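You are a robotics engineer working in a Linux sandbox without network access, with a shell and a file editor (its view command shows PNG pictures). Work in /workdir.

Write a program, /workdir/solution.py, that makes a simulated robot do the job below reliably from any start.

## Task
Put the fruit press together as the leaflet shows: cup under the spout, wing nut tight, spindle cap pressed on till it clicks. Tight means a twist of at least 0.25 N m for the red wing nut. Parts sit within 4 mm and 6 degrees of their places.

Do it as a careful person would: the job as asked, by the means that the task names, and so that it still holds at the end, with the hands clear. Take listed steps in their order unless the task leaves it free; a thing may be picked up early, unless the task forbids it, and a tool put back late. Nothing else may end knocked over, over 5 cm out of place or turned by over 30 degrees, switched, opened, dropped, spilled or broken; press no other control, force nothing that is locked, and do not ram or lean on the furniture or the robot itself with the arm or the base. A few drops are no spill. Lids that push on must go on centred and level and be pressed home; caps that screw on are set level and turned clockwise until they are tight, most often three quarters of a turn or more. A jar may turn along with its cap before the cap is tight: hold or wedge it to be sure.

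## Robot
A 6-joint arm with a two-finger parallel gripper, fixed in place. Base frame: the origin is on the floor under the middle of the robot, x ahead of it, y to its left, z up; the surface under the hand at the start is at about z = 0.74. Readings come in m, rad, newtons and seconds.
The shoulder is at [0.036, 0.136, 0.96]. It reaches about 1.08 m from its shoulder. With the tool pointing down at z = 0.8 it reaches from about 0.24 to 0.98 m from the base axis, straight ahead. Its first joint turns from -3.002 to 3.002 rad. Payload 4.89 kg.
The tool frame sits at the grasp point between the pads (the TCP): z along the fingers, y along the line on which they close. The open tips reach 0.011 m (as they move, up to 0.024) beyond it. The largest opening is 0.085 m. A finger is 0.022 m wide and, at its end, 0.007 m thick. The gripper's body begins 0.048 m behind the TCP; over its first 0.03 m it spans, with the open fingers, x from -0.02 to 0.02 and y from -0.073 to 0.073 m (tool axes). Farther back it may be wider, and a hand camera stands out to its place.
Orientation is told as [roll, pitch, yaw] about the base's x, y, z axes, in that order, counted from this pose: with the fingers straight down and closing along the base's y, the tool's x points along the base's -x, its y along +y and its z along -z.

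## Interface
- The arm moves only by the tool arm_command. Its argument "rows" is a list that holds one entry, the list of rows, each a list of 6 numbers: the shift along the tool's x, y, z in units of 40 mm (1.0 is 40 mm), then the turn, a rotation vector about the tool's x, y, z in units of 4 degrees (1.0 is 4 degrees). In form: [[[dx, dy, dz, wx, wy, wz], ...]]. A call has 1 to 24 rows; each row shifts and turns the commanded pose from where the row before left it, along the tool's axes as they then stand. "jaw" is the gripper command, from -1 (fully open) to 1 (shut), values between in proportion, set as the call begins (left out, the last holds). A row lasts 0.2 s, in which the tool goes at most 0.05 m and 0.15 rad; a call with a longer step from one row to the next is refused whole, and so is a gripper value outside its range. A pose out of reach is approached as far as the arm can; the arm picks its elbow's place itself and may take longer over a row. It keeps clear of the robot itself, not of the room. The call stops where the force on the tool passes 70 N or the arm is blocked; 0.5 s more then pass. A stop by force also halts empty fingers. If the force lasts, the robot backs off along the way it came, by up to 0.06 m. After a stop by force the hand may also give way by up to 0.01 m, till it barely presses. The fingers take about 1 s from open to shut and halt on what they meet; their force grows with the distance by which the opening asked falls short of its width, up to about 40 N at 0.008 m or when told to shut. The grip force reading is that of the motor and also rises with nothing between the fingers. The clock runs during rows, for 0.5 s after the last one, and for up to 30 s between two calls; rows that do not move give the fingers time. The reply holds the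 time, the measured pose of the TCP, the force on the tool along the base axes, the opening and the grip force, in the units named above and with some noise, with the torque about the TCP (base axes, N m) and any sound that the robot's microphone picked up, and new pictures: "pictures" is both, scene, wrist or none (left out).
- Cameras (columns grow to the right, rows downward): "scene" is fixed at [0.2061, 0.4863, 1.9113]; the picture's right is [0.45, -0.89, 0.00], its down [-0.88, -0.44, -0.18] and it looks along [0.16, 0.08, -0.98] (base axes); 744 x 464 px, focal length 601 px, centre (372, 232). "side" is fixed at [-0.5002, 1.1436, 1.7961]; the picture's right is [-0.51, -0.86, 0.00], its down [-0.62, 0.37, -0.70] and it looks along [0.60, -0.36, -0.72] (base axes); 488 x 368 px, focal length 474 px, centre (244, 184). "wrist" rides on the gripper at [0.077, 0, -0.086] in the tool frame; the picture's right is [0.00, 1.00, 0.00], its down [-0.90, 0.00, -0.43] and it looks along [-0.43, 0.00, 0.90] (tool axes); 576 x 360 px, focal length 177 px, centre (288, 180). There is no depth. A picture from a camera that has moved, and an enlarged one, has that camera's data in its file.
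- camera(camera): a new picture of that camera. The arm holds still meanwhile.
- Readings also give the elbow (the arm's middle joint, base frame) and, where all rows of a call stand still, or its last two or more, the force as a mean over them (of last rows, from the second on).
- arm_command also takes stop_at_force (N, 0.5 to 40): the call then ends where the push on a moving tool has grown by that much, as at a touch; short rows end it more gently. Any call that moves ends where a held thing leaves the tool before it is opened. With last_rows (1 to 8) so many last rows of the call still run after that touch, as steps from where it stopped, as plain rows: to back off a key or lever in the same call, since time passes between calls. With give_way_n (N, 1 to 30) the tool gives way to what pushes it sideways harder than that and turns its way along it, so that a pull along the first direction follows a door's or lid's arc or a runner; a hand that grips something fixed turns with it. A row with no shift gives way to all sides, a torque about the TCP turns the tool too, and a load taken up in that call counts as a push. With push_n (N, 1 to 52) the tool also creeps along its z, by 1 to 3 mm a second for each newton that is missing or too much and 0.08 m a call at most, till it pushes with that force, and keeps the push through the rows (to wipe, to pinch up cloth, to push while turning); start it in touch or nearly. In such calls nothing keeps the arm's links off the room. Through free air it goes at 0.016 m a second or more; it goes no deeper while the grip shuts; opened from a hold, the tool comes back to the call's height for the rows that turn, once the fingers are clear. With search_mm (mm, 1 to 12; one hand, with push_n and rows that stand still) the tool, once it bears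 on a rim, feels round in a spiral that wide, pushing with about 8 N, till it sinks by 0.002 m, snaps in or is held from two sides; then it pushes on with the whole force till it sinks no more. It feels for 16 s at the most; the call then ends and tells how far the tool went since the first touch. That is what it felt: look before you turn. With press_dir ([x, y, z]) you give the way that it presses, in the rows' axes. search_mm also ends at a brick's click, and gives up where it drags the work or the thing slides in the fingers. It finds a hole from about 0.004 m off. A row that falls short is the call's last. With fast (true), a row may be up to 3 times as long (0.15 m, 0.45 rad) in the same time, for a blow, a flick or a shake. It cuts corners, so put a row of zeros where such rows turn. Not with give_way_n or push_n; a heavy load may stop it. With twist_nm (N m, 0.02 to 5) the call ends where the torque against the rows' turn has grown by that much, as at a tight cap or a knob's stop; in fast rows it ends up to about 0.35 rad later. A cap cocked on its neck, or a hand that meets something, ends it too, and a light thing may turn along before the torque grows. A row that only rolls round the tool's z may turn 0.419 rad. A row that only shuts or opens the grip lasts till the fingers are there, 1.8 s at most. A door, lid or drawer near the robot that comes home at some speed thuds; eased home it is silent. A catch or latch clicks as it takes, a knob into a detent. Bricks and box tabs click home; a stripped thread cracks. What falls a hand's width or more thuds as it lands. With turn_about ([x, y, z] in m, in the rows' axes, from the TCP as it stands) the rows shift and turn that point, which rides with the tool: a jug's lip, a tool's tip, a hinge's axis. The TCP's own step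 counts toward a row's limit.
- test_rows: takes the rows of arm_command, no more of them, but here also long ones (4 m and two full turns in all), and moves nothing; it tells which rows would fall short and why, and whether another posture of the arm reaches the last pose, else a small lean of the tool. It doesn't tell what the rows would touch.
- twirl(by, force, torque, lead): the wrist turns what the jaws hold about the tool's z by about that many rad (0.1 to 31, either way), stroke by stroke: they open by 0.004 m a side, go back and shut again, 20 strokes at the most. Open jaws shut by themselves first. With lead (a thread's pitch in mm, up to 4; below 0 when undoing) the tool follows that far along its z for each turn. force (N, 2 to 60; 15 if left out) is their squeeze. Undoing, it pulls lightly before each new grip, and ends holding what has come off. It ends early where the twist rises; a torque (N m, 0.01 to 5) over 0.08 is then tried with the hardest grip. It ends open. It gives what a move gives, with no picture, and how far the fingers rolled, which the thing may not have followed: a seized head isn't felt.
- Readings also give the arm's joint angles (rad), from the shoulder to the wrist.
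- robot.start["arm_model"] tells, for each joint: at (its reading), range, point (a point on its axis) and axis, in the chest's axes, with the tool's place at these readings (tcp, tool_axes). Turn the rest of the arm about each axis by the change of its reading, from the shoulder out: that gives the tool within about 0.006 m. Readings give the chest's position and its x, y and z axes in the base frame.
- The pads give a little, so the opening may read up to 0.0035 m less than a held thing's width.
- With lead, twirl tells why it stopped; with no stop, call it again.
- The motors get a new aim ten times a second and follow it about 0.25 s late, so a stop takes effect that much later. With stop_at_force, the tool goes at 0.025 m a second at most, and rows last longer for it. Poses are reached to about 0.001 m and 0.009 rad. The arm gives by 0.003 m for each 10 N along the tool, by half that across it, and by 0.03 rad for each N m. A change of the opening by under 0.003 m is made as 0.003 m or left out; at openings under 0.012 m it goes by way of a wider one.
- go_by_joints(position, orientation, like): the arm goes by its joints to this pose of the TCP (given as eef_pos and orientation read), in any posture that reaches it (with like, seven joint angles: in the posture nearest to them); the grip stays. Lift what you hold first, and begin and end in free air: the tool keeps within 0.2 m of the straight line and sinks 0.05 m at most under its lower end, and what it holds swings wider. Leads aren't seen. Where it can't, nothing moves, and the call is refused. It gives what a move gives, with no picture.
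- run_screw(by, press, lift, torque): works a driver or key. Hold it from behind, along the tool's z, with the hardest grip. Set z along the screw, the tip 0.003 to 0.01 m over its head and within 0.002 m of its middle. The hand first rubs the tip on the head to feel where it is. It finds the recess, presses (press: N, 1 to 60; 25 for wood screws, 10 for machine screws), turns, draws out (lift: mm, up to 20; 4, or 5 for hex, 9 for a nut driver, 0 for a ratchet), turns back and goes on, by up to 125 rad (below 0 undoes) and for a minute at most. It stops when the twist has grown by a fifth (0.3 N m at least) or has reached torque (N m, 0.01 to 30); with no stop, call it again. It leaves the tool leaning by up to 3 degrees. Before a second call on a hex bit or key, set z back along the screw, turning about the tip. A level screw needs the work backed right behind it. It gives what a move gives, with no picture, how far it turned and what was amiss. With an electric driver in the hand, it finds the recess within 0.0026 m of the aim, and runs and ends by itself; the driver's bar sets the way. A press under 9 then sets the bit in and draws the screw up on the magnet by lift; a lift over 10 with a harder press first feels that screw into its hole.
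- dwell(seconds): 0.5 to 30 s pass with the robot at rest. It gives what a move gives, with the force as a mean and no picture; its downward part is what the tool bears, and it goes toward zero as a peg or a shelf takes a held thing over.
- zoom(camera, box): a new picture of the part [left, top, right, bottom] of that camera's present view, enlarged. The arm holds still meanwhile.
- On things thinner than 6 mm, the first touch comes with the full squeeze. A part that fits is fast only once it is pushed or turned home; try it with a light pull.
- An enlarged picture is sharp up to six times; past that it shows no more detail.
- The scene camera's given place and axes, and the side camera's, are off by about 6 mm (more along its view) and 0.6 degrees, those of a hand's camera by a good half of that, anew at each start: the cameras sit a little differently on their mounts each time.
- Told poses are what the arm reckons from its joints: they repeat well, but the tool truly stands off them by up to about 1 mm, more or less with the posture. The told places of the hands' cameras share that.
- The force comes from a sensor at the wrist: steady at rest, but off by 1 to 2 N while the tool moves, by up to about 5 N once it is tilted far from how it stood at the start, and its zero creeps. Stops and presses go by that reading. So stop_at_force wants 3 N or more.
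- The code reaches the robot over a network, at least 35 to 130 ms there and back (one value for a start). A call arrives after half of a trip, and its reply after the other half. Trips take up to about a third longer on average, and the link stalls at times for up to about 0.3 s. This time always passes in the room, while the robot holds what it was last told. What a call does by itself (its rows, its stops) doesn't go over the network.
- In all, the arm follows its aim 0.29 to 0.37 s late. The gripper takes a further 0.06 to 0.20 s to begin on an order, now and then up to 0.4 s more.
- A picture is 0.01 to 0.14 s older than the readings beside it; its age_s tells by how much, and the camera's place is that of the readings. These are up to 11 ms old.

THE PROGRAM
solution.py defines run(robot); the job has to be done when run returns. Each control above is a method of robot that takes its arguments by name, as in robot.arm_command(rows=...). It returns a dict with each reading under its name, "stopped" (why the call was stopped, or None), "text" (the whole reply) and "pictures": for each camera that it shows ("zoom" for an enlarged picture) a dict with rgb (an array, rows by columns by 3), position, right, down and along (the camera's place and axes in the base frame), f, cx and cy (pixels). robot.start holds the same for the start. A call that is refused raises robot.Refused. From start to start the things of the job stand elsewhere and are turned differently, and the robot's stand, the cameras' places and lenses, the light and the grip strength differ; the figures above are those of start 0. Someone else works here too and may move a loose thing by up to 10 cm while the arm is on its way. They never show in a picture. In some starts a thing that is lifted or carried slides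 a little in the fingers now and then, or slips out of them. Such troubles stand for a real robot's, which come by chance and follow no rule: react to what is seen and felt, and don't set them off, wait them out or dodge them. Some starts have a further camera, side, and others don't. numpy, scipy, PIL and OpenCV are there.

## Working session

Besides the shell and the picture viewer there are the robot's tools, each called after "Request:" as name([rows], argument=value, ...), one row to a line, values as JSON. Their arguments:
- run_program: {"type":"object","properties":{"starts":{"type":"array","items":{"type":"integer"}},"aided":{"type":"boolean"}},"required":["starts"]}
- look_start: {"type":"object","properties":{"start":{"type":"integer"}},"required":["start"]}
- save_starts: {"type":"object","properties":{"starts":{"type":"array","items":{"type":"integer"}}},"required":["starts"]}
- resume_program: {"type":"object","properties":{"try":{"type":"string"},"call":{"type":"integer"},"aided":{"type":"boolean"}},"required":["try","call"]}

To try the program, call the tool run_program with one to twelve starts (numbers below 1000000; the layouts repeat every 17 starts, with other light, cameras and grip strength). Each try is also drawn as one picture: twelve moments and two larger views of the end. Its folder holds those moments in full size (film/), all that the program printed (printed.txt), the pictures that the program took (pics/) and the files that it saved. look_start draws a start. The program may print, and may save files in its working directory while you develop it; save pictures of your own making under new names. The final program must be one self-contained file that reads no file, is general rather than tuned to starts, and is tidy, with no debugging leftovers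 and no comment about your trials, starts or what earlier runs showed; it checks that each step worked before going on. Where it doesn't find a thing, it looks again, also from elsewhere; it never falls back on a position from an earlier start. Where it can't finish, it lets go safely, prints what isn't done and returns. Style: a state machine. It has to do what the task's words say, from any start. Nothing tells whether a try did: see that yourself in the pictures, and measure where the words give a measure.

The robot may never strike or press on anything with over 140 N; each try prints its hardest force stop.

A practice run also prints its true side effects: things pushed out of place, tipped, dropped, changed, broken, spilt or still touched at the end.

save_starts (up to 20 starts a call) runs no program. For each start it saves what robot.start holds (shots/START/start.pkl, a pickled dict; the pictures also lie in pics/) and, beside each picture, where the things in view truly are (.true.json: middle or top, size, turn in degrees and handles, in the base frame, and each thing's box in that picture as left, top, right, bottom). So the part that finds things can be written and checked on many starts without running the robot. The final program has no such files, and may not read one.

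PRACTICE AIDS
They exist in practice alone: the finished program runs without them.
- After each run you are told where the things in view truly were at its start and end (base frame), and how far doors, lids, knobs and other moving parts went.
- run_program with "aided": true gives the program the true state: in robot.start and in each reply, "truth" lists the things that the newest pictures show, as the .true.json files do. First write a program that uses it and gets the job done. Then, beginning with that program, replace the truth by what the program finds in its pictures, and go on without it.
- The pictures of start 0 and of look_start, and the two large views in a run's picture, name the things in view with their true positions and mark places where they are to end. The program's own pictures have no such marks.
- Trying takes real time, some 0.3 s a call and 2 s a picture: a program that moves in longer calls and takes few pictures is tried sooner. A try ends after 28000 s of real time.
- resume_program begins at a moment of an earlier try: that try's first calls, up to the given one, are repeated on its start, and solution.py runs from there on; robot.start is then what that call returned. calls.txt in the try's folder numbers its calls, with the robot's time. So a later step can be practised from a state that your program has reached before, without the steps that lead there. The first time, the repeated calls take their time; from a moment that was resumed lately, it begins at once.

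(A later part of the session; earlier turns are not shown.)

```bash
cd /workdir && cat src/30_robot_model.py src/50_planning.py dev/hooks.py dev/ed.py dev/resume.py dev/sm.py dev/truth.py dev/mm.py
```

```text
# ---------------------------------------------------------------- the robot's build

SHOULDER = np.array([60.0, 0.0, 960.0])
UPPER_ARM, FOREARM, SIDE_OFFSET, WRIST_LINK, TOOL_LENGTH = 425.0, 392.0, 134.0, 100.0, 242.0
ARM_RADIUS = 48.0
REACH = 811.0
ROLL_RANGE = 2.95
FULL_OPENING = 85.3
CAMERA_MOUNT = pose((76.7, 0, -86.0), (0, -np.arcsin(0.4303), 0)) @ flat(0, 0, 0, np.pi / 2)

Posture = namedtuple('Posture', 'swing stretch roll joints')


def posture(tool):
    """The arm for a tool pose: first joint, distance from shoulder to wrist, last joint, and where the joints lie."""
    wrist = tool[:3, 3] - TOOL_LENGTH * tool[:3, 2] - SHOULDER
    swing = np.arctan2(wrist[1], wrist[0]) - np.arcsin(SIDE_OFFSET / max(np.hypot(*wrist[:2]), SIDE_OFFSET))
    side = heading(swing + np.pi / 2)
    back = unit(np.cross(side, tool[:3, 2]))
    knuckle = wrist + WRIST_LINK * back
    end = knuckle - SIDE_OFFSET * side
    stretch = np.linalg.norm(end)
    along = min((UPPER_ARM ** 2 - FOREARM ** 2 + stretch ** 2) / (2 * stretch), UPPER_ARM)
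    elbow = (along * end + np.sqrt(UPPER_ARM ** 2 - along ** 2) * np.cross(end, side)) / stretch
    roll = -np.arctan2(np.cross(tool[:3, 0], back) @ tool[:3, 2], tool[:3, 0] @ back)
    return Posture(swing, stretch, roll, SHOULDER + np.array([wrist + 90 * tool[:3, 2], wrist, knuckle, end, elbow]))


def reachable(tool):
    arm = posture(tool)
    return 300 < arm.stretch < REACH and abs(arm.roll) < ROLL_RANGE and tool[2, 2] < -0.4


def drawn_in(tool):
    """The pose, moved toward the robot as far as it takes to reach it."""
    for _ in range(100):
        arm = posture(tool)
        if arm.stretch < REACH:
            break
        tool = shifted(tool, -4 * heading(arm.swing))
    return tool


def fingertip(opening):
    """How far the fingers' ends lie beyond the TCP."""
    return np.sqrt(57.5 ** 2 - (37 - (FULL_OPENING - opening) / 2) ** 2) - 33


@functools.lru_cache(maxsize=None)
def hand_shape(opening):
    half, tip = opening / 2, fingertip(opening)

    def link(first, last, radius, depths):
        return [(side * depth, y + radius * np.cos(a), z + radius * np.sin(a)) for side in (-1, 1)
                for (y, z), depth in zip((first, last), depths) for a in (np.arange(8) + 0.5) * np.pi / 4]

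    pad = [(side * x, y, z) for side in (-1, 1) for y in (half, half + 6.6)
           for x, z in ((11, tip - 37.5), (11, tip - 2.5), (8.5, tip))]
    joint, pin = (half + 8.3, tip - 44.5), (half + 26, tip - 50.5)
    finger = [pad, box((-7.3, 7.3), (half + 6.6, half + 13.8), (tip - 38, tip - 6)), link(joint, pin, 6, (7.5, 7.5)),
              link(joint, (13.2, -77.5), 6, (13.5, 20)), link(pin, (61, tip - 94 - opening / 15), 6, (13, 13))]
    body = [np.vstack([box((-12, 12), (-22, 22), (-49,)), box((-24, 24), (-42, 42), (-83, -100))]),
            lathe([(38, -95), (38, -150)], 12), box((-54, -32), (-17, 17), (-121, -82))]
    stalk = [box((30, 95), (-13, 13), (-125, -88))]
    return Shape(black=around(finger, 2) + body, camera=stalk)
# ---------------------------------------------------------------- planning

# How the hand holds a part: the tool's pose in the part's frame, the pinch, and how far the tool leans.
Hold = namedtuple('Hold', 'tool pinch pitch')
LET_GO = 3.5
LEANS = np.radians([0, 15, 30, 45, 60])


def hand_at(tool, opening):
    return Thing(hand_shape(round(opening)), tool)


def room(tool, opening, things, load=None, within=25):
    """The least room that the hand, the arm and a held thing (placed in the tool's frame) have among the things."""
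    joints = posture(tool).joints
    arm = np.vstack([np.linspace(a, b + 15 * unit(b - a), 12) for a, b in zip(joints, joints[1:])])
    moving = [hand_at(tool, opening)] + ([load.at(tool @ load.place)] if load else [])
    least = min([arm[:, 2].min() - ARM_RADIUS - TABLE] + [part.corners[:, 2].min() - TABLE for part in moving])
    for thing in things:
        least = min([least, thing.distance(arm, within + ARM_RADIUS) - ARM_RADIUS]
                    + [part.apart(thing, within) for part in moving])
    return least


def holds(thing, pinches, lean):
    """The holds that lean so far on the thing. On one that has tipped over, the pads are raised clear of the table."""
    for pinch, pitch, flip in itertools.product(pinches, {-lean, lean}, (1, -1)):
        down = carry(pose(turn=pitch * pinch.across), pinch.down)
        corner = max(10 * np.cos(pitch) + 8.5 * abs(np.sin(pitch)), 7.5 * np.cos(pitch) + 11 * abs(np.sin(pitch)))
        pad_middle = pinch.tip - corner * pinch.down
        tool = frame(pad_middle - (fingertip(pinch.width) - 10) * down, flip * pinch.across, down)
        if tilt_of(thing.place) > 0.5:
            sunk = TABLE + 1.5 - hand_at(thing.place @ tool, pinch.width).corners[:, 2].min()
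            tool = shifted(tool, np.clip(sunk, 0, 11) * thing.place[2, :3])
        yield Hold(tool, pinch, pitch)


def awkwardness(tool, opening, lift, things, tightest=0.3):
    """What it costs to put the hand there and to lift it so high; infinite if it has less room than the tightest."""
    if not (reachable(tool) and reachable(shifted(tool, lift * Z))):
        return np.inf
    free, arm = np.inf, posture(tool)
    for up in np.arange(0, lift, 20):
        free = min(free, room(shifted(tool, up * Z), opening, things, within=15))
        if free < tightest:
            return np.inf
    return 6 / (max(free, 0) + 1) + max(0, arm.stretch - 760) / 40 + 0.2 * abs(arm.roll)


def takeable(thing, things, leans=LEANS[:4]):
    return any(awkwardness(thing.place @ hold.tool, hold.pinch.opening, 25, things) < np.inf
               for lean in leans for hold in holds(thing, thing.kind.pinches, lean))


def best_hold(thing, pinches, goals, hover, things, leans=LEANS):
    """The least awkward hold that serves both where the thing lies and at one of the goals, with that goal."""
    options = []
    for lean in leans:
        costs = {}
        for hold in holds(thing, pinches, lean):
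            cost = 6 * abs(hold.pitch) + awkwardness(thing.place @ hold.tool, hold.pinch.opening, 25, things)
            for goal in goals if cost < np.inf else ():
                key = tuple(np.round(goal @ hold.tool, 2).ravel())
                if key not in costs:
                    costs[key] = awkwardness(goal @ hold.tool, hold.pinch.width + LET_GO, hover, things, -1.2)
                options.append((cost + costs[key], hold, goal))
        cost, hold, goal = min(options, key=lambda option: option[0], default=(np.inf, None, None))
        if cost < 6 * lean + 4.5:
            break
    return (hold, goal) if cost < np.inf else None


def swing(start, end):
    """Poses along an arc round the shoulder that turn the wrist the way round in which its range allows."""
    first, last = posture(start), posture(end)
    sweep = wrap(last.swing - first.swing)
    twist = first.roll - last.roll
    unswung = turned(turned(end, -twist * Z, end[:3, 3]), -sweep * Z, SHOULDER)
    count = int(max(gap(start, end)[0] / 40, (abs(sweep + twist) + gap(start, unswung)[1]) / 0.14)) + 1
    way = [(between(start, unswung, i / count), i / count) for i in range(count + 1)]
    return [drawn_in(turned(turned(T, share * twist * Z, T[:3, 3]), share * sweep * Z, SHOULDER)) for T, share in way]


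def route(start, end, opening, things, load=None):
    """The lowest level way from above one pose to above another that passes clear of the things."""
    lowest = max(start[2, 3], end[2, 3])
    for height in np.arange(lowest, TABLE + 460, 25):
        way = swing(*(shifted(T, (height - T[2, 3]) * Z) for T in (start, end)))
        margins = np.minimum(18, 6 + np.array([min(gap(T, way[0])[0], gap(T, way[-1])[0]) for T in way]) / 4)
        if all(room(T, opening, things, load, 20) > margin for T, margin in zip(way, margins)):
            return way
    return swing(*(shifted(T, (max(lowest, TABLE + 460) - T[2, 3]) * Z) for T in (start, end)))


def lifted_clear(tool, opening, things, load=None):
    """The pose, drawn within reach and lifted till it is clear of the things."""
    while room(drawn_in(tool), opening, things, load) < 20 and tool[2, 3] < TABLE + 460:
        tool = shifted(tool, 20 * Z)
    return drawn_in(tool)


def vantage(point, height, roll, things):
    """A clear tool pose over a point, at least so high, with the wrist at about that roll."""
    level = frame((*point[:2], height), np.cross(Z, heading(np.arctan2(point[1], point[0]))), -Z)
    return lifted_clear(turned(level, (posture(level).roll - roll) * Z, level[:3, 3]), FULL_OPENING, things)


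def sighting_pose(tool, point):
    """The pose, shifted sideways till the camera sees the point along the fingers, and so past what they hold."""
    away = point - carry(tool, CAMERA_MOUNT[:3, 3])
    return shifted(tool, away - tool[:3, 2] * away[2] / tool[2, 2])
# ---- dev hooks
import pickle, time, os, sys, traceback, base64
np.set_printoptions(precision=2, suppress=True, linewidth=200)
DEV = dict(calls=0, n=0, job=None, views=[])
KNOWN = ('time_s', 'eef_pos', 'orientation', 'force', 'mean force', 'wrist_torque', 'grip_width', 'finger_force', 'joint angles', 'elbow', "joints allow a turn about the tool's z of", 'chest position', 'chest axes', 'truth', '')
_log = []
_print = print
def print(*a, **k):
    line = ' '.join(str(x) for x in a); _log.append(line)
    if line.startswith(('Giving', 'Not fitted', 'The press', '!')): _print(line)
def fmt(T): return '[%.1f %.1f %.1f | %.1f %.1f %.1f]' % (*T[:3, 3], *np.degrees(turn_of(T)))
def _wrap_robot(robot):
    class R:
        start = robot.start; Refused = robot.Refused
        def __getattr__(s, n):
            f = getattr(robot, n)
            def g(**k):
                r = f(**k); DEV['calls'] += 1
                if 'truth' in r and r['truth']: DEV['truth'] = r['truth']
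                if n in ('zoom', 'camera'): DEV['piccall'] = DEV['calls']
                else:
                    extra = {a: b for a, b in k.items() if a != 'rows'}
                    snd = [l for l in r['text'].split('\n') if l.split(':')[0] not in KNOWN]
                    snd = [l.replace('the force on the tool changed by as much as was asked', 'touch').replace("; the commanded pose now lies on the row's line, as far along as the tool got", '') for l in snd]
                    if r['stopped'] or snd or (extra and 'fast' not in extra) or DEV.get('verbose'):
                        print('   #%d t%.1f' % (DEV['calls'], r['time_s']), *('%s=%.2f' % x for x in extra.items() if x[0] != 'fast'), 'z%.1f' % (r['eef_pos'][2] * 1e3 - 740), 'F', r['force'], 'M', r['wrist_torque'], 'w%.1f/%.0fN' % (r['grip_width'] * 1e3, r['finger_force']), *snd, 'STOP' if r['stopped'] else '')
                return r
            return g
    return R()
_look = Cameras.look
def look(self, name, points=None):
    v = _look(self, name, points); v.truth = DEV.get('truth'); v.call = DEV['calls']; v.n = DEV['n']; DEV['n'] += 1; v.tool, v.opening = self.arm.tool, self.arm.opening; DEV['views'].append(v); return v
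Cameras.look = look
def _overlay(v, things, name):
    DEV['shots'][v.call] = dict(name=name, n=v.n, place=v.place, grey=v.grey, tool=v.tool, opening=v.opening, things=[(t.kind.name, t.place) for t in things], held=[(t.kind.name, t.place) for t in v.screens if t.kind], truth=v.truth)
_likeness = likeness
def likeness(view, thing, others):
    m = _likeness(view, thing, others); DEV.setdefault('marks', []).append((thing.kind.name if thing.kind else '?', m)); return m
_centre = World.centre
def centre(self, view):
    st = self.first(STAND); p0 = st.place; ok = _centre(self, view); end = Thing(SPINDLE_END, st.place)
    print('   centre %.2f' % Outline(view, end, self.riders(st)).support(), fmt(inverse(p0) @ st.place)); return ok
World.centre = centre
def dump(job, state):
    T = job.world.things + ([job.part] if job.part is not None and job.part not in job.world.things else [])
    ix = lambda t: None if t is None else T.index(t)
    return dict(state=state, things=[(t.kind.name, t.place, ix(t.carrier), t in job.world.things) for t in T], fitted={k: ix(v) for k, v in job.fitted.items()},
                part=ix(job.part), step=job.step and job.step.name, hold=job.hold and (job.hold.tool, tuple(job.hold.pinch), job.hold.pitch), goal=job.goal,
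                load=job.load and job.load.place, pinched=job.arm.pinched_to, stepdef=job.step and (job.step.name, job.step.kind.name, job.step.base and job.step.base.name, job.step.place, job.step.hover, job.step.short), corr=job.cameras.corrections, greys=job.cameras.greys, tool=job.arm.tool, bearing=job.bearing,
                whole={k: {a: (b if a != 'rgb' else b.shape) for a, b in p.items()} for k, p in job.cameras.whole.items()},
                extra={k: v for k, v in vars(job).items() if k in ('calibrated', 'tries', 'turned', 'strokes')}, footprints=job.world.footprints)
def restore(job, d):
    K = {k.name: k for k in globals().values() if isinstance(k, Kind)}
    T = [Thing(K[n].shape, p, K[n]) for n, p, c, _ in d['things']]
    for t, (_, _, c, _) in zip(T, d['things']): t.carrier = None if c is None else T[c]
    job.world.things = [t for t, x in zip(T, d['things']) if x[3]]; job.fitted = {k: T[v] for k, v in d['fitted'].items()}
    job.part = None if d['part'] is None else T[d['part']]; job.step = next((s for s in STEPS if s.name == d['step']), d.get('stepdef') and Step(d['stepdef'][0], K[d['stepdef'][1]], K.get(d['stepdef'][2]), *d['stepdef'][3:])); job.arm.pinched_to = d.get('pinched')
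    job.hold = d['hold'] and Hold(d['hold'][0], Pinch(*d['hold'][1]), d['hold'][2]); job.goal = d['goal']
    job.load = None if d['load'] is None else job.part.at(d['load'])
    job.cameras.corrections, job.cameras.greys, job.arm.tool, job.bearing = d['corr'], d['greys'], d['tool'], d['bearing']
    job.cameras.whole = {k: {**p, 'rgb': np.zeros(p['rgb'], np.uint8)} for k, p in d['whole'].items()}
    vars(job).update(d['extra']); job.world.footprints = d['footprints']
def truth_things(things):
    out = []
    for t in things:
        c = np.array(t['centre']) * 1e3; y = np.radians(t['yaw']); n = t['name']; z = t['foot_top_z'][0] * 1e3
        if n == 'press stand': y -= np.pi / 2; out.append((STAND, flat(*(c - 42 * heading(y))[:2], z, y), t))
        elif 'cup' in n: out.append((CUP, flat(*c[:2], z, y), t))
        elif 'pan' in n: y -= np.pi / 2; out.append((PAN, flat(*(c - 18.5 * heading(y))[:2], z, y), t))
        elif 'cage' in n: out.append((CAGE, flat(*c[:2], z, y + np.pi / 10), t))
        elif n == 'stave': out.append((STAVE, flat(*c[:2], z, y), t))
        elif 'board' in n: y += np.pi / 2; out.append((BOARD, flat(*(c - 28 * heading(y))[:2], z, y), t))
        elif 'block' in n: out.append((BLOCK, flat(*c[:2], z, y + np.pi / 2), t))
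    return out
def _versus(job):
    s = ''; T = truth_things(DEV['truth']); L = job.world.all_of(STAND)[:1] + (job.world.all_of(CAGE)[:1] if 'cage' in job.fitted else []) + (job.world.all_of(PAN)[:1] if 'pan' in job.fitted and job.step.kind is BOARD else [])
    if job.part is not None: L.append(job.part.at(job.arm.tool @ job.load.place) if job.load else job.part)
    for t in L:
        c = [(np.linalg.norm(P[:3, 3] - t.place[:3, 3]), P, d) for k, P, d in T if k is t.kind]
        if c and min(c, key=lambda x: x[0])[0] < 30:
            _, P, d = min(c, key=lambda x: x[0])
            s += ' T%s(%.1f %.1f %.1f %.0f t%s)' % (t.kind.name, *(t.place - P)[:3, 3], np.degrees(wrap(yaw_of(t.place) - yaw_of(P), 2 * np.pi / (t.kind.turns or 1000))), d['tilt'])
    return s
def _name(job): return '' if not job.step else job.step.name or ('^' if job.step.base else '~') + job.step.kind.name
def _traced(job, name):
    f = getattr(Job, name)
    def g():
        DEV['states'][DEV['calls']] = DEV['states'].get(DEV['calls']) or dump(job, name)
        DEV['views'].clear(); DEV['marks'] = []; t0 = time.process_time(); c0 = DEV['calls']
        before = {t: t.place for t in job.world.things}; load = job.load and job.load.place
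        try: return f(job)
        finally:
            best = {}
            for k, m in DEV['marks']: best.setdefault(k, []).append(round(m, 2))
            s = '%s %s #%d-%d cpu%.1f' % (_name(job), name.upper(), c0, DEV['calls'], time.process_time() - t0)
            s += ''.join(' %s:%s' % (k, ','.join('%.2f' % x for x in sorted(v)[::-1][:4])) for k, v in best.items())
            for t in job.world.things:
                if t in before and (t.carrier is None or t is job.part or t.kind is CAGE) and name != 'calibrate':
                    if gap(before[t], t.place)[0] > .02 and not (t.carrier and np.allclose(inverse(before[t.carrier]) @ before[t], inverse(t.carrier.place) @ t.place, atol=1e-3)):
                        s += ' d%s%s' % (t.kind.name, fmt(inverse(before[t]) @ t.place))
            if name == 'choose' and job.hold: s += ' pitch %.0f tip %s roll %.1f/%.1f' % (np.degrees(job.hold.pitch), job.hold.pinch.tip, posture(job.part.place @ job.hold.tool).roll, posture(job.arm.tool).roll)
            if job.load and load is not None and not np.allclose(load, job.load.place): s += ' slide' + fmt(job.load.place @ inverse(load))
            if name == 'calibrate': s += ' cam' + fmt(job.cameras.corrections['wrist']) + ' stand' + fmt(job.world.all_of(STAND)[0].place)
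            if name == 'survey': s += '\n' + '; '.join('%s %.0f %.0f %.0f' % (t.kind.name, *t.place[:2, 3], np.degrees(yaw_of(t.place))) for t in job.world.things if t.kind is not STAVE)
            if DEV.get('truth') and DEV['views']: s += _versus(job)
            if name != 'tick_off': print(s, flush=True)
            for v in DEV['views']: _overlay(v, job.world.things, '%s %s' % (_name(job), name))
            if DEV.get('stop') and DEV['stop'](job, name): raise SystemExit
    return g
def run(robot):
    DEV['states'] = {}; DEV['shots'] = {}
    r = _wrap_robot(robot)
    if DEV.get('resume'):
        d = pickle.loads(base64.b64decode(DEV['resume'])); DEV['calls'] = d['calls']
        r.start = {**robot.start, 'pictures': {k: {**p, 'rgb': np.zeros(p['rgb'], np.uint8)} for k, p in d['whole'].items()}}
        if 'eef_pos' not in r.start: r.start = {**r.dwell(seconds=0.5), 'pictures': r.start['pictures']}
    job = Job(r)
    for name in STATES: setattr(job, name, _traced(job, name))
    try:
        if DEV.get('resume'):
            restore(job, d); job.survey = getattr(job, DEV.get('state') or d['state'])
        job.run()
    except SystemExit: pass
    except Exception: print('!' + traceback.format_exc()[-700:])
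    finally: open('log.txt', 'w').write('\n'.join(_log) + '\n'); import resource; _print('fitted', len(job.fitted), 'rss', resource.getrusage(resource.RUSAGE_SELF).ru_maxrss // 1024); pickle.dump(DEV['states'], open('states.pkl', 'wb')); pickle.dump(DEV['shots'], open('views.pkl', 'wb'))
STATES = [n for n in 'abandon survey calibrate choose approach aim grasp carry align insert release check tick_off finish search screw regrip tighten press retrieve recover'.split() if hasattr(Job, n)]
def sub(f,a,b,n=1):
    f='/workdir/'+f; s=open(f).read(); assert s.count(a)>=1,(f,a); open(f,'w').write(s.replace(a,b) if n==0 else s.replace(a,b,n))
def method(f,name,new,indent='    '):
    """replace a def (to the next def/class/comment at the same or lower indent)"""
    import re
    f='/workdir/'+f; s=open(f).read(); a=s.index('\n'+indent+'def '+name+'(')+1
    m=re.search(r'\n\n+(?=%s(def |@|# )|class |def |# |[A-Z_]+ = )'%indent if indent else r'\n\n+(?=\S)',s[a:]); b=a+m.start() if m else len(s.rstrip('\n'))
    open(f,'w').write(s[:a]+new.strip('\n')+s[b:] if new.strip() else s[:a].rstrip('\n')+s[b:])
G,M,R,V,P,A,W,J=['src/%s.py'%n for n in '10_geometry 20_models 30_robot_model 40_vision 50_planning 60_arm 65_world 70_job'.split()]
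# usage: resume.py run call [state] [extra python]  -> builds solution.py that resumes there
import sys,glob,pickle,base64,subprocess
r=sorted(glob.glob(f'/workdir/runs/{sys.argv[1]}*'),key=len)[0]; S=pickle.load(open(r+'/states.pkl','rb')); c=int(sys.argv[2])
d=dict(S[c],calls=c)
s="DEV['resume'] = %r\n"%base64.b64encode(pickle.dumps(d))
if len(sys.argv)>3 and sys.argv[3]: s+="DEV['state'] = %r\n"%sys.argv[3]
if len(sys.argv)>4: s+=sys.argv[4]+'\n'
open('/workdir/dev/_resume.py','w').write(s)
subprocess.run(['/workdir/dev/build.sh','dev/hooks.py','dev/_resume.py']+sys.argv[5:]); print(r,c,d['state'],d['step'])
# compact summary of a run: per step, the shorts / check marks / unusual states
import sys,re,glob
for r in sorted(sum((glob.glob('/workdir/runs/'+a) for a in sys.argv[1:]),[])):
    try: L=open(r+'/log.txt').read().split('\n')
    except Exception: print(r,'no log'); continue
    out=[]; cur=None; pend=''; seq=''
    ab=dict(CHOOSE='',APPROACH='a',AIM='i',GRASP='g',CARRY='c',ALIGN='l',INSERT='',RELEASE='',CHECK='',SCREW='s',REGRIP='',TIGHTEN='T',PRESS='P')
    for l in L:
        m=re.match(r'(.*?) ?([A-Z]{3,}) #(\d+)-',l)
        if m:
            if m[1]!=cur:
                if cur: out.append('%s@%s %s'%(cur.replace('stave ','s'),c0,seq.replace('aigcl','')))
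                cur,seq,c0=m[1],'',m[3]
            seq+=ab.get(m[2],'<%s@%s>'%(m[2].lower(),m[3]))+(pend if m[2]!='SCREW' else ''); pend=''
        elif l.startswith('   short'): pend+='%.0f,'%float(l.split()[1])
        elif l.startswith('   check'): v=[float(x) for x in re.findall(r'-?[\d.]+',l)]; pend+='(%.2f'%v[0]+(' %.0f %.0f %.0f %.0f %.0f %.0f'%tuple(v[1:]) if max(map(abs,v[1:]))>2.5 else '')+')'
        elif l.startswith("   centre"): pass
        elif l.startswith(("Giving",'!','Trace')): pend+=' '+l[:60]
    out.append('%s@%s %s'%(cur,c0,seq+pend))
    print(r.split('/')[-1]+':',re.sub(r'(ig?s){3,}',lambda m:'s*%d'%m[0].count('s'),'; '.join(out))[:1500],'\n')
import json,pickle,numpy as np,sys
sys.path.insert(0,'/workdir/dev')
from lib import *
np.set_printoptions(precision=2,suppress=True,linewidth=170)
def truth_things(things):
    out=[]
    for t in things:
        c=np.array(t['centre'])*1e3; y=np.radians(t['yaw']); n=t['name']; z=t['foot_top_z'][0]*1e3
        if n=='press stand': y-=np.pi/2; out.append((STAND,flat(*(c-42*heading(y))[:2],z,y)))
        elif 'cup' in n: out.append((CUP,flat(*c[:2],z,y)))
        elif 'pan' in n: y-=np.pi/2; out.append((PAN,flat(*(c-18.5*heading(y))[:2],z,y)))
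        elif 'cage' in n: out.append((CAGE,flat(*c[:2],z,y+np.pi/10)))
        elif n=='stave': out.append((STAVE,flat(*c[:2],z,y)))
        elif 'board' in n: y+=np.pi/2; out.append((BOARD,flat(*(c-28*heading(y))[:2],z,y)))
        elif 'block' in n: out.append((BLOCK,flat(*c[:2],z,y+np.pi/2)))
    st=[T for k,T in out if k is STAVE]
    if len(st)==10: out.append((RACK,flat(*np.mean([T[:2,3] for T in st],0),740,yaw_of(st[0]))))
    return out
def layout(n):
    return truth_things(json.load(open(f'/workdir/shots/{n%17}/pics/000_scene.true.json'))['things'])
def grid(ims,cols,out):
    h=max(i.shape[0] for i in ims); w=max(i.shape[1] for i in ims); o=[]
    for i in ims:
        c=np.zeros((h,w,3),np.uint8); c[:i.shape[0],:i.shape[1]]=i; o.append(c)
    while len(o)%cols: o.append(np.zeros((h,w,3),np.uint8))
    cv2.imwrite(out,np.vstack([np.hstack(o[k:k+cols]) for k in range(0,len(o),cols)]))
def overlay(view,things,scale=1,step=None,colour=(0,255,0)):
    im=cv2.resize(view.rgb[:,:,::-1].astype(np.uint8),None,fx=scale,fy=scale,interpolation=cv2.INTER_CUBIC)
    for t in things:
        o=Outline(view,t,things)
        for u,v in (o.pixels()[0]+.5)*scale: im[int(v),int(u)]=colour
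    return im
import glob,os
def rundir(r):
    return sorted(glob.glob(f'/workdir/runs/{r}*'),key=len)[0] if not os.path.isdir(str(r)) else r
def pic(r,call,name='*'):
    f=glob.glob(f'{rundir(r)}/pics/{call:03d}_{name}.png')[0]
    d=json.load(open(f[:-4]+'.json')); d['rgb']=cv2.imread(f)[:,:,::-1].copy(); return d
def state(r,call):
    S=pickle.load(open(rundir(r)+'/states.pkl','rb')); k=max(c for c in S if c<=call); return S[k]
def world(d):
    K={k.name:k for k in globals().values() if isinstance(k,Kind)}
    T=[Thing(K[n].shape,p,K[n]) for n,p,c,_ in d['things']]
    for t,(_,_,c,_) in zip(T,d['things']): t.carrier=None if c is None else T[c]
    return T
KINDS={k.name:k for k in list(globals().values()) if isinstance(k,Kind)}
def shot(r,call):
    """view (as the program had it), things, held"""
    d=pickle.load(open(rundir(r)+'/views.pkl','rb'))[call]
    fs=[f for f in sorted(glob.glob(rundir(r)+'/pics/*.png'),key=lambda f:int(os.path.basename(f).split('_')[0])) if not os.path.basename(f).startswith('000')]
    n=max(x['n'] for x in pickle.load(open(rundir(r)+'/views.pkl','rb')).values())+1
    f=fs[len(fs)-n+d['n']]
    p=json.load(open(f[:-4]+'.json')); p['rgb']=cv2.imread(f)[:,:,::-1].copy()
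    v=View(p,inverse(camera_pose(p))@d['place'],d['grey'],[hand_at(d['tool'],d['opening'])]); v.d=d; v.pic=p
    mk=lambda L:[Thing(KINDS[n].shape,T,KINDS[n]) for n,T in L]
    return v,mk(d['things']),mk(d['held'])
def drawn(v,things,held=(),scale=1.5,dots=True):
    im=cv2.resize(v.rgb[:,:,::-1].astype(np.uint8),None,fx=scale,fy=scale,interpolation=cv2.INTER_CUBIC); A=list(things)+list(held)
    for t in A if dots else ():
        if not v.shows(v.project(t.corners)).any(): continue
        o=Outline(v,t,A,most=200,spacing=6)
        for u,w in (o.pixels()[0]+.5)*scale-.5: im[int(w):int(w)+2,int(u):int(u)+2]=(0,255,255) if t in held else (0,255,0)
    return im
def job_at(r,call=10**6):
    """a Job with the state of that moment, without a robot"""
    import types
    d=state(r,call); j=Job.__new__(Job); j.world=World(); T=world(d)
    j.world.things=[t for t,x in zip(T,d['things']) if x[3]]; j.fitted={k:T[v] for k,v in d['fitted'].items()}
    j.part=None if d['part'] is None else T[d['part']]; j.step=next((s for s in STEPS if s.name==d['step']),None)
    j.hold=d['hold'] and Hold(d['hold'][0],Pinch(*d['hold'][1]),d['hold'][2]); j.goal=d['goal']; j.load=None if d['load'] is None else j.part.at(d['load'])
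    j.bearing=d['bearing']; j.world.footprints=d['footprints']; j.tries=Counter(); j.d=d
    return j
# usage: mm.py cols scale run:call[:n] ...   (n: no dots; call may be a range a-b)
from truth import *
cols,sc=int(sys.argv[1]),float(sys.argv[2]); ims=[]
for a in sys.argv[3:]:
    r,cs,*o=a.split(':'); C=sorted(pickle.load(open(rundir(r)+'/views.pkl','rb')))
    for cc in cs.split(','):
        lo,hi=(list(map(int,cc.split('-')))*2)[:2]
        for c in [c for c in C if lo<=c<=hi] or [min(c for c in C if c>=lo)]:
            v,T,H=shot(r,c); im=drawn(v,T,H,1.5*max(1,sc),not o); k=sc*576/im.shape[1]; im=cv2.resize(im,None,fx=k,fy=k,interpolation=cv2.INTER_AREA)
            cv2.putText(im,'%s %d %s'%(r.split('_')[-1],c,v.d['name']),(4,14),0,.5,(0,255,255),1); ims.append(im[:int(360*sc)])
grid(ims,cols,'/workdir/pics/m1.png')
```

```bash
cd /workdir && python3 dev/sm.py '019*' && grep -n -A40 -m1 '\^board CHOOSE' runs/019_start103/log.txt | cut -c1-230
```

```text
019_start102: cup@15 -0,(0.88); pan@37 83,82,77,8,8,8,8,8,8,9,8,8,9,11,14,17,8,13,14,16,21,22,21,20,22,<recover@106>(0.52 1 2 6 1 -6 0)<retrieve@108>gl60,60,62,61,14,14,14,14,14,14,14,13,6,8,9,4,(0.62); cage@158 1,(0.45); s3@176 1,(0.50); s4@200 1,(0.73); s2@222 0,(0.76); s5@242 1,(0.73); s1@262 0,(0.87); s6@282 1,(0.74); s10@303 1,(0.82); s7@323 1,(0.64); s9@343 1,(0.73); s8@363 1,(0.78); ^board@384 0,; board 1@403 aigll-4,(0.41); ^board@424 2,; board 2@442 aaaaaaaaaaaaaa<abandon@481> Giving up: went for the part too often.<finish@481> 

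019_start103: cup@15 0,(0.92); pan@37 114,115,113,112,37,15,1,(0.74 0 -4 -0 -0 -0 -0); cage@71 1,(0.47); s4@89 1,(0.83); s5@110 1,(0.81); s3@131 1,(0.70); s6@151 1,(0.86); s7@172 1,(0.87); s2@192 1,(0.82); s8@212 1,(0.83); s1@234 1,(0.87); s9@254 2,(0.90); s10@274 1,(0.86); ^board@294 1,; board 1@313 aaaaaaaaaaaaaa<abandon@378> Giving up: went for the part too often.<finish@378> 

019_start104: ~wing nut@18 a0,; cup@39 -0,(0.93); pan@61 116,117,118,116,117,116,26,17,16,18,13,2,(0.57); cage@106 1,(0.44); s3@124 0,(0.78); s2@144 1,(0.79); s4@165 0,(0.78); s1@187 -0,(0.63 -4 1 -0 0 0 0); s5@207 0,(0.86); s10@227 1,(0.87); s6@248 1,(0.76); s9@270 1,(0.80); s7@290 1,(0.75); s8@311 1,(0.74); ^board@331 1,; board 1@349 aigll-3,(0.45); ^board@370 1,; board 2@389 aaaigll10,10,10,-3,(0.57); block 1@422 -2,(0.76); block 2@446 aig<recover@455><retrieve@456>aigc<recover@468><retrieve@469>; ~block@471 0,; block 2@489 2,(0.80); plate@511 -0,(0.75); wing nut@531 l12,s*13T(0.81 1 -2 3 -1 -1 -14); cap@658 aigcl4,P(0.67)<finish@685> 

019_start105: ~stand@15 aigl30,36,40,44,50,56,<recover@39><recover@41>; cup@42 aigccl0,(0.83); pan@66 1,(0.59); cage@90 1,(0.44); s4@108 2,(0.73); s3@128 1,(0.79); s5@157 -1,(0.84); s2@178 1,(0.72); s6@198 1,(0.84); s1@222 1,(0.80); s7@242 1,(0.75); s10@263 1,(0.82); s8@283 1,(0.82); s9@305 0,(0.84); ^board@326 1,; board 1@345 aigll-3,(0.44); ^board@366 1,; board 2@384 aaaaaaaaaaaaaa<abandon@423> Giving up: went for the part too often.<finish@423> 

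019_start106: cup@15 1,(0.81); pan@37 34,33,32,7,1,(0.52); cage@68 1,(0.41); s3@86 1,(0.81); s4@107 1,(0.81); s2@129 1,(0.83); s5@150 1,(0.82); s1@170 1,(0.85); s6@190 1,(0.83); s10@210 1,(0.87); s7@230 1,(0.70); s9@251 1,(0.80); s8@271 1,(0.83); ^board@291 1,; board 1@310 aigll62,62,62,-3,(0.39); ^board@335 1,; board 2@353 aaaigll10,-3,(0.73); block 2@382 -0,(0.78); block 1@404 0,(0.80); plate@426 1,(0.78); wing nut@446 13,s*13T(0.82 0 2 2 1 1 -46); cap@570 aigcl-0,P(0.74)<finish@596> 

019_start107: cup@16 0,(0.92); pan@38 106,90,85,81,76,0,(0.72); cage@69 l0,(0.45); s4@89 0,(0.80); s5@109 0,(0.81); s3@129 l0,(0.83); s6@152 0,(0.78); s2@172 0,(0.86); s7@193 a0,(0.83); s1@216 1,(0.85); s8@237 0,(0.84); s10@258 -0,(0.55); s9@279 aigccclll-0,(0.77); ^board@311 1,; board 1@330 aaaaaaaaaaaaaa<abandon@395> Giving up: went for the part too often.<finish@395> 

019_start108: cup@15 aigc<recover@25><retrieve@26>0,(0.92); pan@51 104,89,91,93,96,91,93,85,70,2,(0.61); cage@91 1,(0.38); s3@109 1,(0.75); s4@133 0,(0.76); s2@153 0,(0.78); s5@174 0,(0.75); s1@195 1,(0.75); s6@216 0,(0.76); s10@236 2,(0.75); s7@257 0,(0.71); s9@278 1,(0.76); s8@298 1,(0.80); ^board@319 1,; board 1@338 aigll10,10,10,11,2,-4,(0.36); ^board@369 1,; board 2@387 aigll10,10,-4,(0.56); block 1@413 aia1,(0.78); block 2@444 l1,(0.81); plate@468 0,(0.68); wing nut@488 12,s*13T(0.69 2 -1 3 -1 -2 -15)<retrieve@611>as*4T(0.69 1 -1 2 -1 -1 -12); cap@652 aigcl-1,P(0.63)<finish@679> 

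019_start109: cup@15 -0,(0.93); pan@37 0,(0.60); cage@63 0,(0.44); s3@81 1,(0.65); s2@106 1,(0.81); s4@127 0,(0.79); s1@150 0,(0.64); s5@170 0,(0.82); s10@191 1,(0.86); s6@211 0,(0.63 -4 1 0 0 0 -1); s9@232 l1,(0.64 -3 1 0 0 0 -0); s7@254 0,(0.82); s8@275 1,(0.83); ^board@295 0,; board 1@313 aigll2,-3,(0.41); ^board@336 1,; board 2@354 aaaaaaaaaaaaaa<abandon@394> Giving up: went for the part too often.<finish@394> 

242:^board CHOOSE #294-294 cpu0.1 pitch -0 tip [28  0 17] roll 1.1/1.0
243-   #295 t574.2 jaw=0.02 z221.4 F [0.0, 0.1, 1.1] M [-0.02, 0.01, 0.01] w42.0/0N 
244-^board APPROACH #294-297 cpu0.3 board:0.71 plate:0.78 dplate[8.3 -0.5 -0.0 | 0.0 0.0 0.0] dboard[0.9 6.4 0.0 | 0.0 -0.0 -0.9] Tstand(-2.0 -0.1 -0.2 -1 t0) Tcage(-1.5 -1.0 -0.1 0 t0) Tpan(-1.7 -1.0 -0.1 -1 t0)
245-^board AIM #297-299 cpu0.2 board:0.71 dboard[-0.1 0.2 0.0 | 0.0 -0.0 0.1] Tstand(-2.0 -0.1 -0.2 -1 t0) Tcage(-1.5 -1.0 -0.1 0 t0) Tpan(-1.7 -1.0 -0.1 -1 t0)
246-   #301 t583.4 stop_at_force=4.00 z41.6 F [-0.3, 0.5, 1.9] M [-0.07, -0.04, 0.04] w42.0/0N 
247-   #302 t585.3 jaw=0.70 z41.6 F [-0.4, 0.6, 2.2] M [-0.1, -0.07, 0.02] w20.1/16N 
248-^board GRASP #299-303 cpu0.0
249-   centre 0.81 [-0.2 -1.6 0.0 | 0.0 0.0 0.0]
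250-^board CARRY #303-307 cpu0.4 cage:0.54 dstand[-0.2 -1.6 0.0 | 0.0 0.0 0.0] dcage[0.9 -0.9 0.0 | -0.4 -0.0 -1.5] Tstand(-0.9 -1.3 -0.2 -1 t0) Tcage(-1.8 -2.2 -0.1 -1 t0) Tpan(-0.6 -2.2 -0.1 -1 t0)
251-^board ALIGN #307-309 cpu0.6 slide[0.0 -0.2 -0.6 | -0.2 -0.3 1.1] Tstand(-0.9 -1.3 -0.2 -1 t0) Tcage(-1.8 -2.2 -0.1 -1 t0) Tpan(-0.6 -2.2 -0.1 -1 t0)
252-   #310 t602.9 stop_at_force=5.00 z213.7 F [0.3, -0.5, 2.1] M [0.07, 0.04, 0.03] w20.1/16N stopped in row 14: touch STOP
253-   short 0.9 [0.0 0.0 0.0 | 0.0 0.0 0.0]
254-^board INSERT #309-310 cpu0.0
255-   #311 t604.3 jaw=0.02 z213.7 F [0.0, -0.5, 1.7] M [0.07, 0.0, 0.03] w41.1/0N 
256-^board RELEASE #310-312 cpu0.0
257-^board CHECK #312-313 cpu0.7 board:0.69,0.69,0.16,0.12 dboard[0.6 1.3 -0.0 | -0.0 -0.0 -0.5] Tstand(-0.9 -1.3 -0.2 -1 t0) Tcage(-1.8 -2.2 -0.1 -1 t0) Tpan(-0.6 -2.2 -0.1 -1 t0)
258-board 1 CHOOSE #313-313 cpu0.0 pitch -0 tip [20.5  0.  34.3] roll 0.1/-1.5
259-   #314 t608.4 jaw=0.27 z263.2 F [0.1, -0.1, 1.2] M [0.01, 0.02, 0.0] w31.2/0N 
260-board 1 APPROACH #313-318 cpu2.9 stand:0.54,0.39,0.23,0.23 Tstand(-0.9 -1.3 -0.2 -1 t0) Tcage(-1.8 -2.2 -0.1 -1 t0) Tpan(-0.6 -2.2 -0.1 -1 t0)
261-board 1 CHOOSE #318-318 cpu0.0 pitch -0 tip [20.5  0.  34.3] roll 0.1/-1.5
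262-   #319 t619.8 jaw=0.27 z400.1 F [-0.5, 0.3, 2.2] M [-0.04, -0.06, 0.0] w31.2/0N 
263-board 1 APPROACH #318-323 cpu3.5 stand:0.55,0.39,0.24,0.22 Tstand(-0.9 -1.3 -0.2 -1 t0) Tcage(-1.8 -2.2 -0.1 -1 t0) Tpan(-0.6 -2.2 -0.1 -1 t0)
264-board 1 CHOOSE #323-323 cpu0.0 pitch -0 tip [20.5  0.  34.3] roll 0.1/-1.5
265-   #324 t632.4 jaw=0.27 z399.7 F [-0.4, -0.1, 1.5] M [0.02, -0.05, 0.02] w31.2/0N 
266-board 1 APPROACH #323-328 cpu2.8 stand:0.52,0.38,0.23,0.16 Tstand(-0.9 -1.3 -0.2 -1 t0) Tcage(-1.8 -2.2 -0.1 -1 t0) Tpan(-0.6 -2.2 -0.1 -1 t0)
267-board 1 CHOOSE #328-328 cpu0.0 pitch -0 tip [20.5  0.  34.3] roll 0.1/-1.5
268-   #329 t644.4 jaw=0.27 z400.2 F [-0.4, 0.0, 0.8] M [0.0, -0.04, 0.02] w31.2/0N 
269-board 1 APPROACH #328-333 cpu2.7 stand:0.50,0.39,0.22,0.21 Tstand(-0.9 -1.3 -0.2 -1 t0) Tcage(-1.8 -2.2 -0.1 -1 t0) Tpan(-0.6 -2.2 -0.1 -1 t0)
270-board 1 CHOOSE #333-333 cpu0.0 pitch -0 tip [20.5  0.  34.3] roll 0.1/-1.5
271-   #334 t656.3 jaw=0.27 z399.8 F [0.2, -0.3, 1.3] M [0.03, 0.05, 0.02] w31.2/0N 
272-board 1 APPROACH #333-338 cpu3.8 stand:0.53,0.36,0.24,0.23 Tstand(-0.9 -1.3 -0.2 -1 t0) Tcage(-1.8 -2.2 -0.1 -1 t0) Tpan(-0.6 -2.2 -0.1 -1 t0)
273-board 1 CHOOSE #338-338 cpu0.0 pitch -0 tip [20.5  0.  34.3] roll 0.1/-1.5
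274-   #339 t669.3 jaw=0.27 z400.5 F [-0.1, 0.2, 1.5] M [-0.03, -0.02, 0.01] w31.2/0N 
275-board 1 APPROACH #338-343 cpu2.4 stand:0.50,0.39,0.24,0.20 Tstand(-0.9 -1.3 -0.2 -1 t0) Tcage(-1.8 -2.2 -0.1 -1 t0) Tpan(-0.6 -2.2 -0.1 -1 t0)
276-board 1 CHOOSE #343-343 cpu0.1 pitch -0 tip [20.5  0.  34.3] roll 0.1/-1.5
277-   #344 t680.8 jaw=0.27 z400.5 F [-0.5, 0.2, 1.7] M [-0.04, -0.06, 0.02] w31.2/0N 
278-board 1 APPROACH #343-348 cpu6.7 stand:0.50,0.50,0.48,0.41 Tstand(-0.9 -1.3 -0.2 -1 t0) Tcage(-1.8 -2.2 -0.1 -1 t0) Tpan(-0.6 -2.2 -0.1 -1 t0)
279-board 1 CHOOSE #348-348 cpu0.0 pitch -0 tip [20.5  0.  34.3] roll 0.1/-1.5
280-   #349 t696.5 jaw=0.27 z400.0 F [0.0, 0.6, 1.2] M [-0.09, 0.04, 0.01] w31.2/0N 
281-board 1 APPROACH #348-353 cpu3.8 stand:0.52,0.37,0.22,0.20 Tstand(-0.9 -1.3 -0.2 -1 t0) Tcage(-1.8 -2.2 -0.1 -1 t0) Tpan(-0.6 -2.2 -0.1 -1 t0)
282-board 1 CHOOSE #353-353 cpu0.1 pitch -0 tip [20.5  0.  34.3] roll 0.1/-1.5
```

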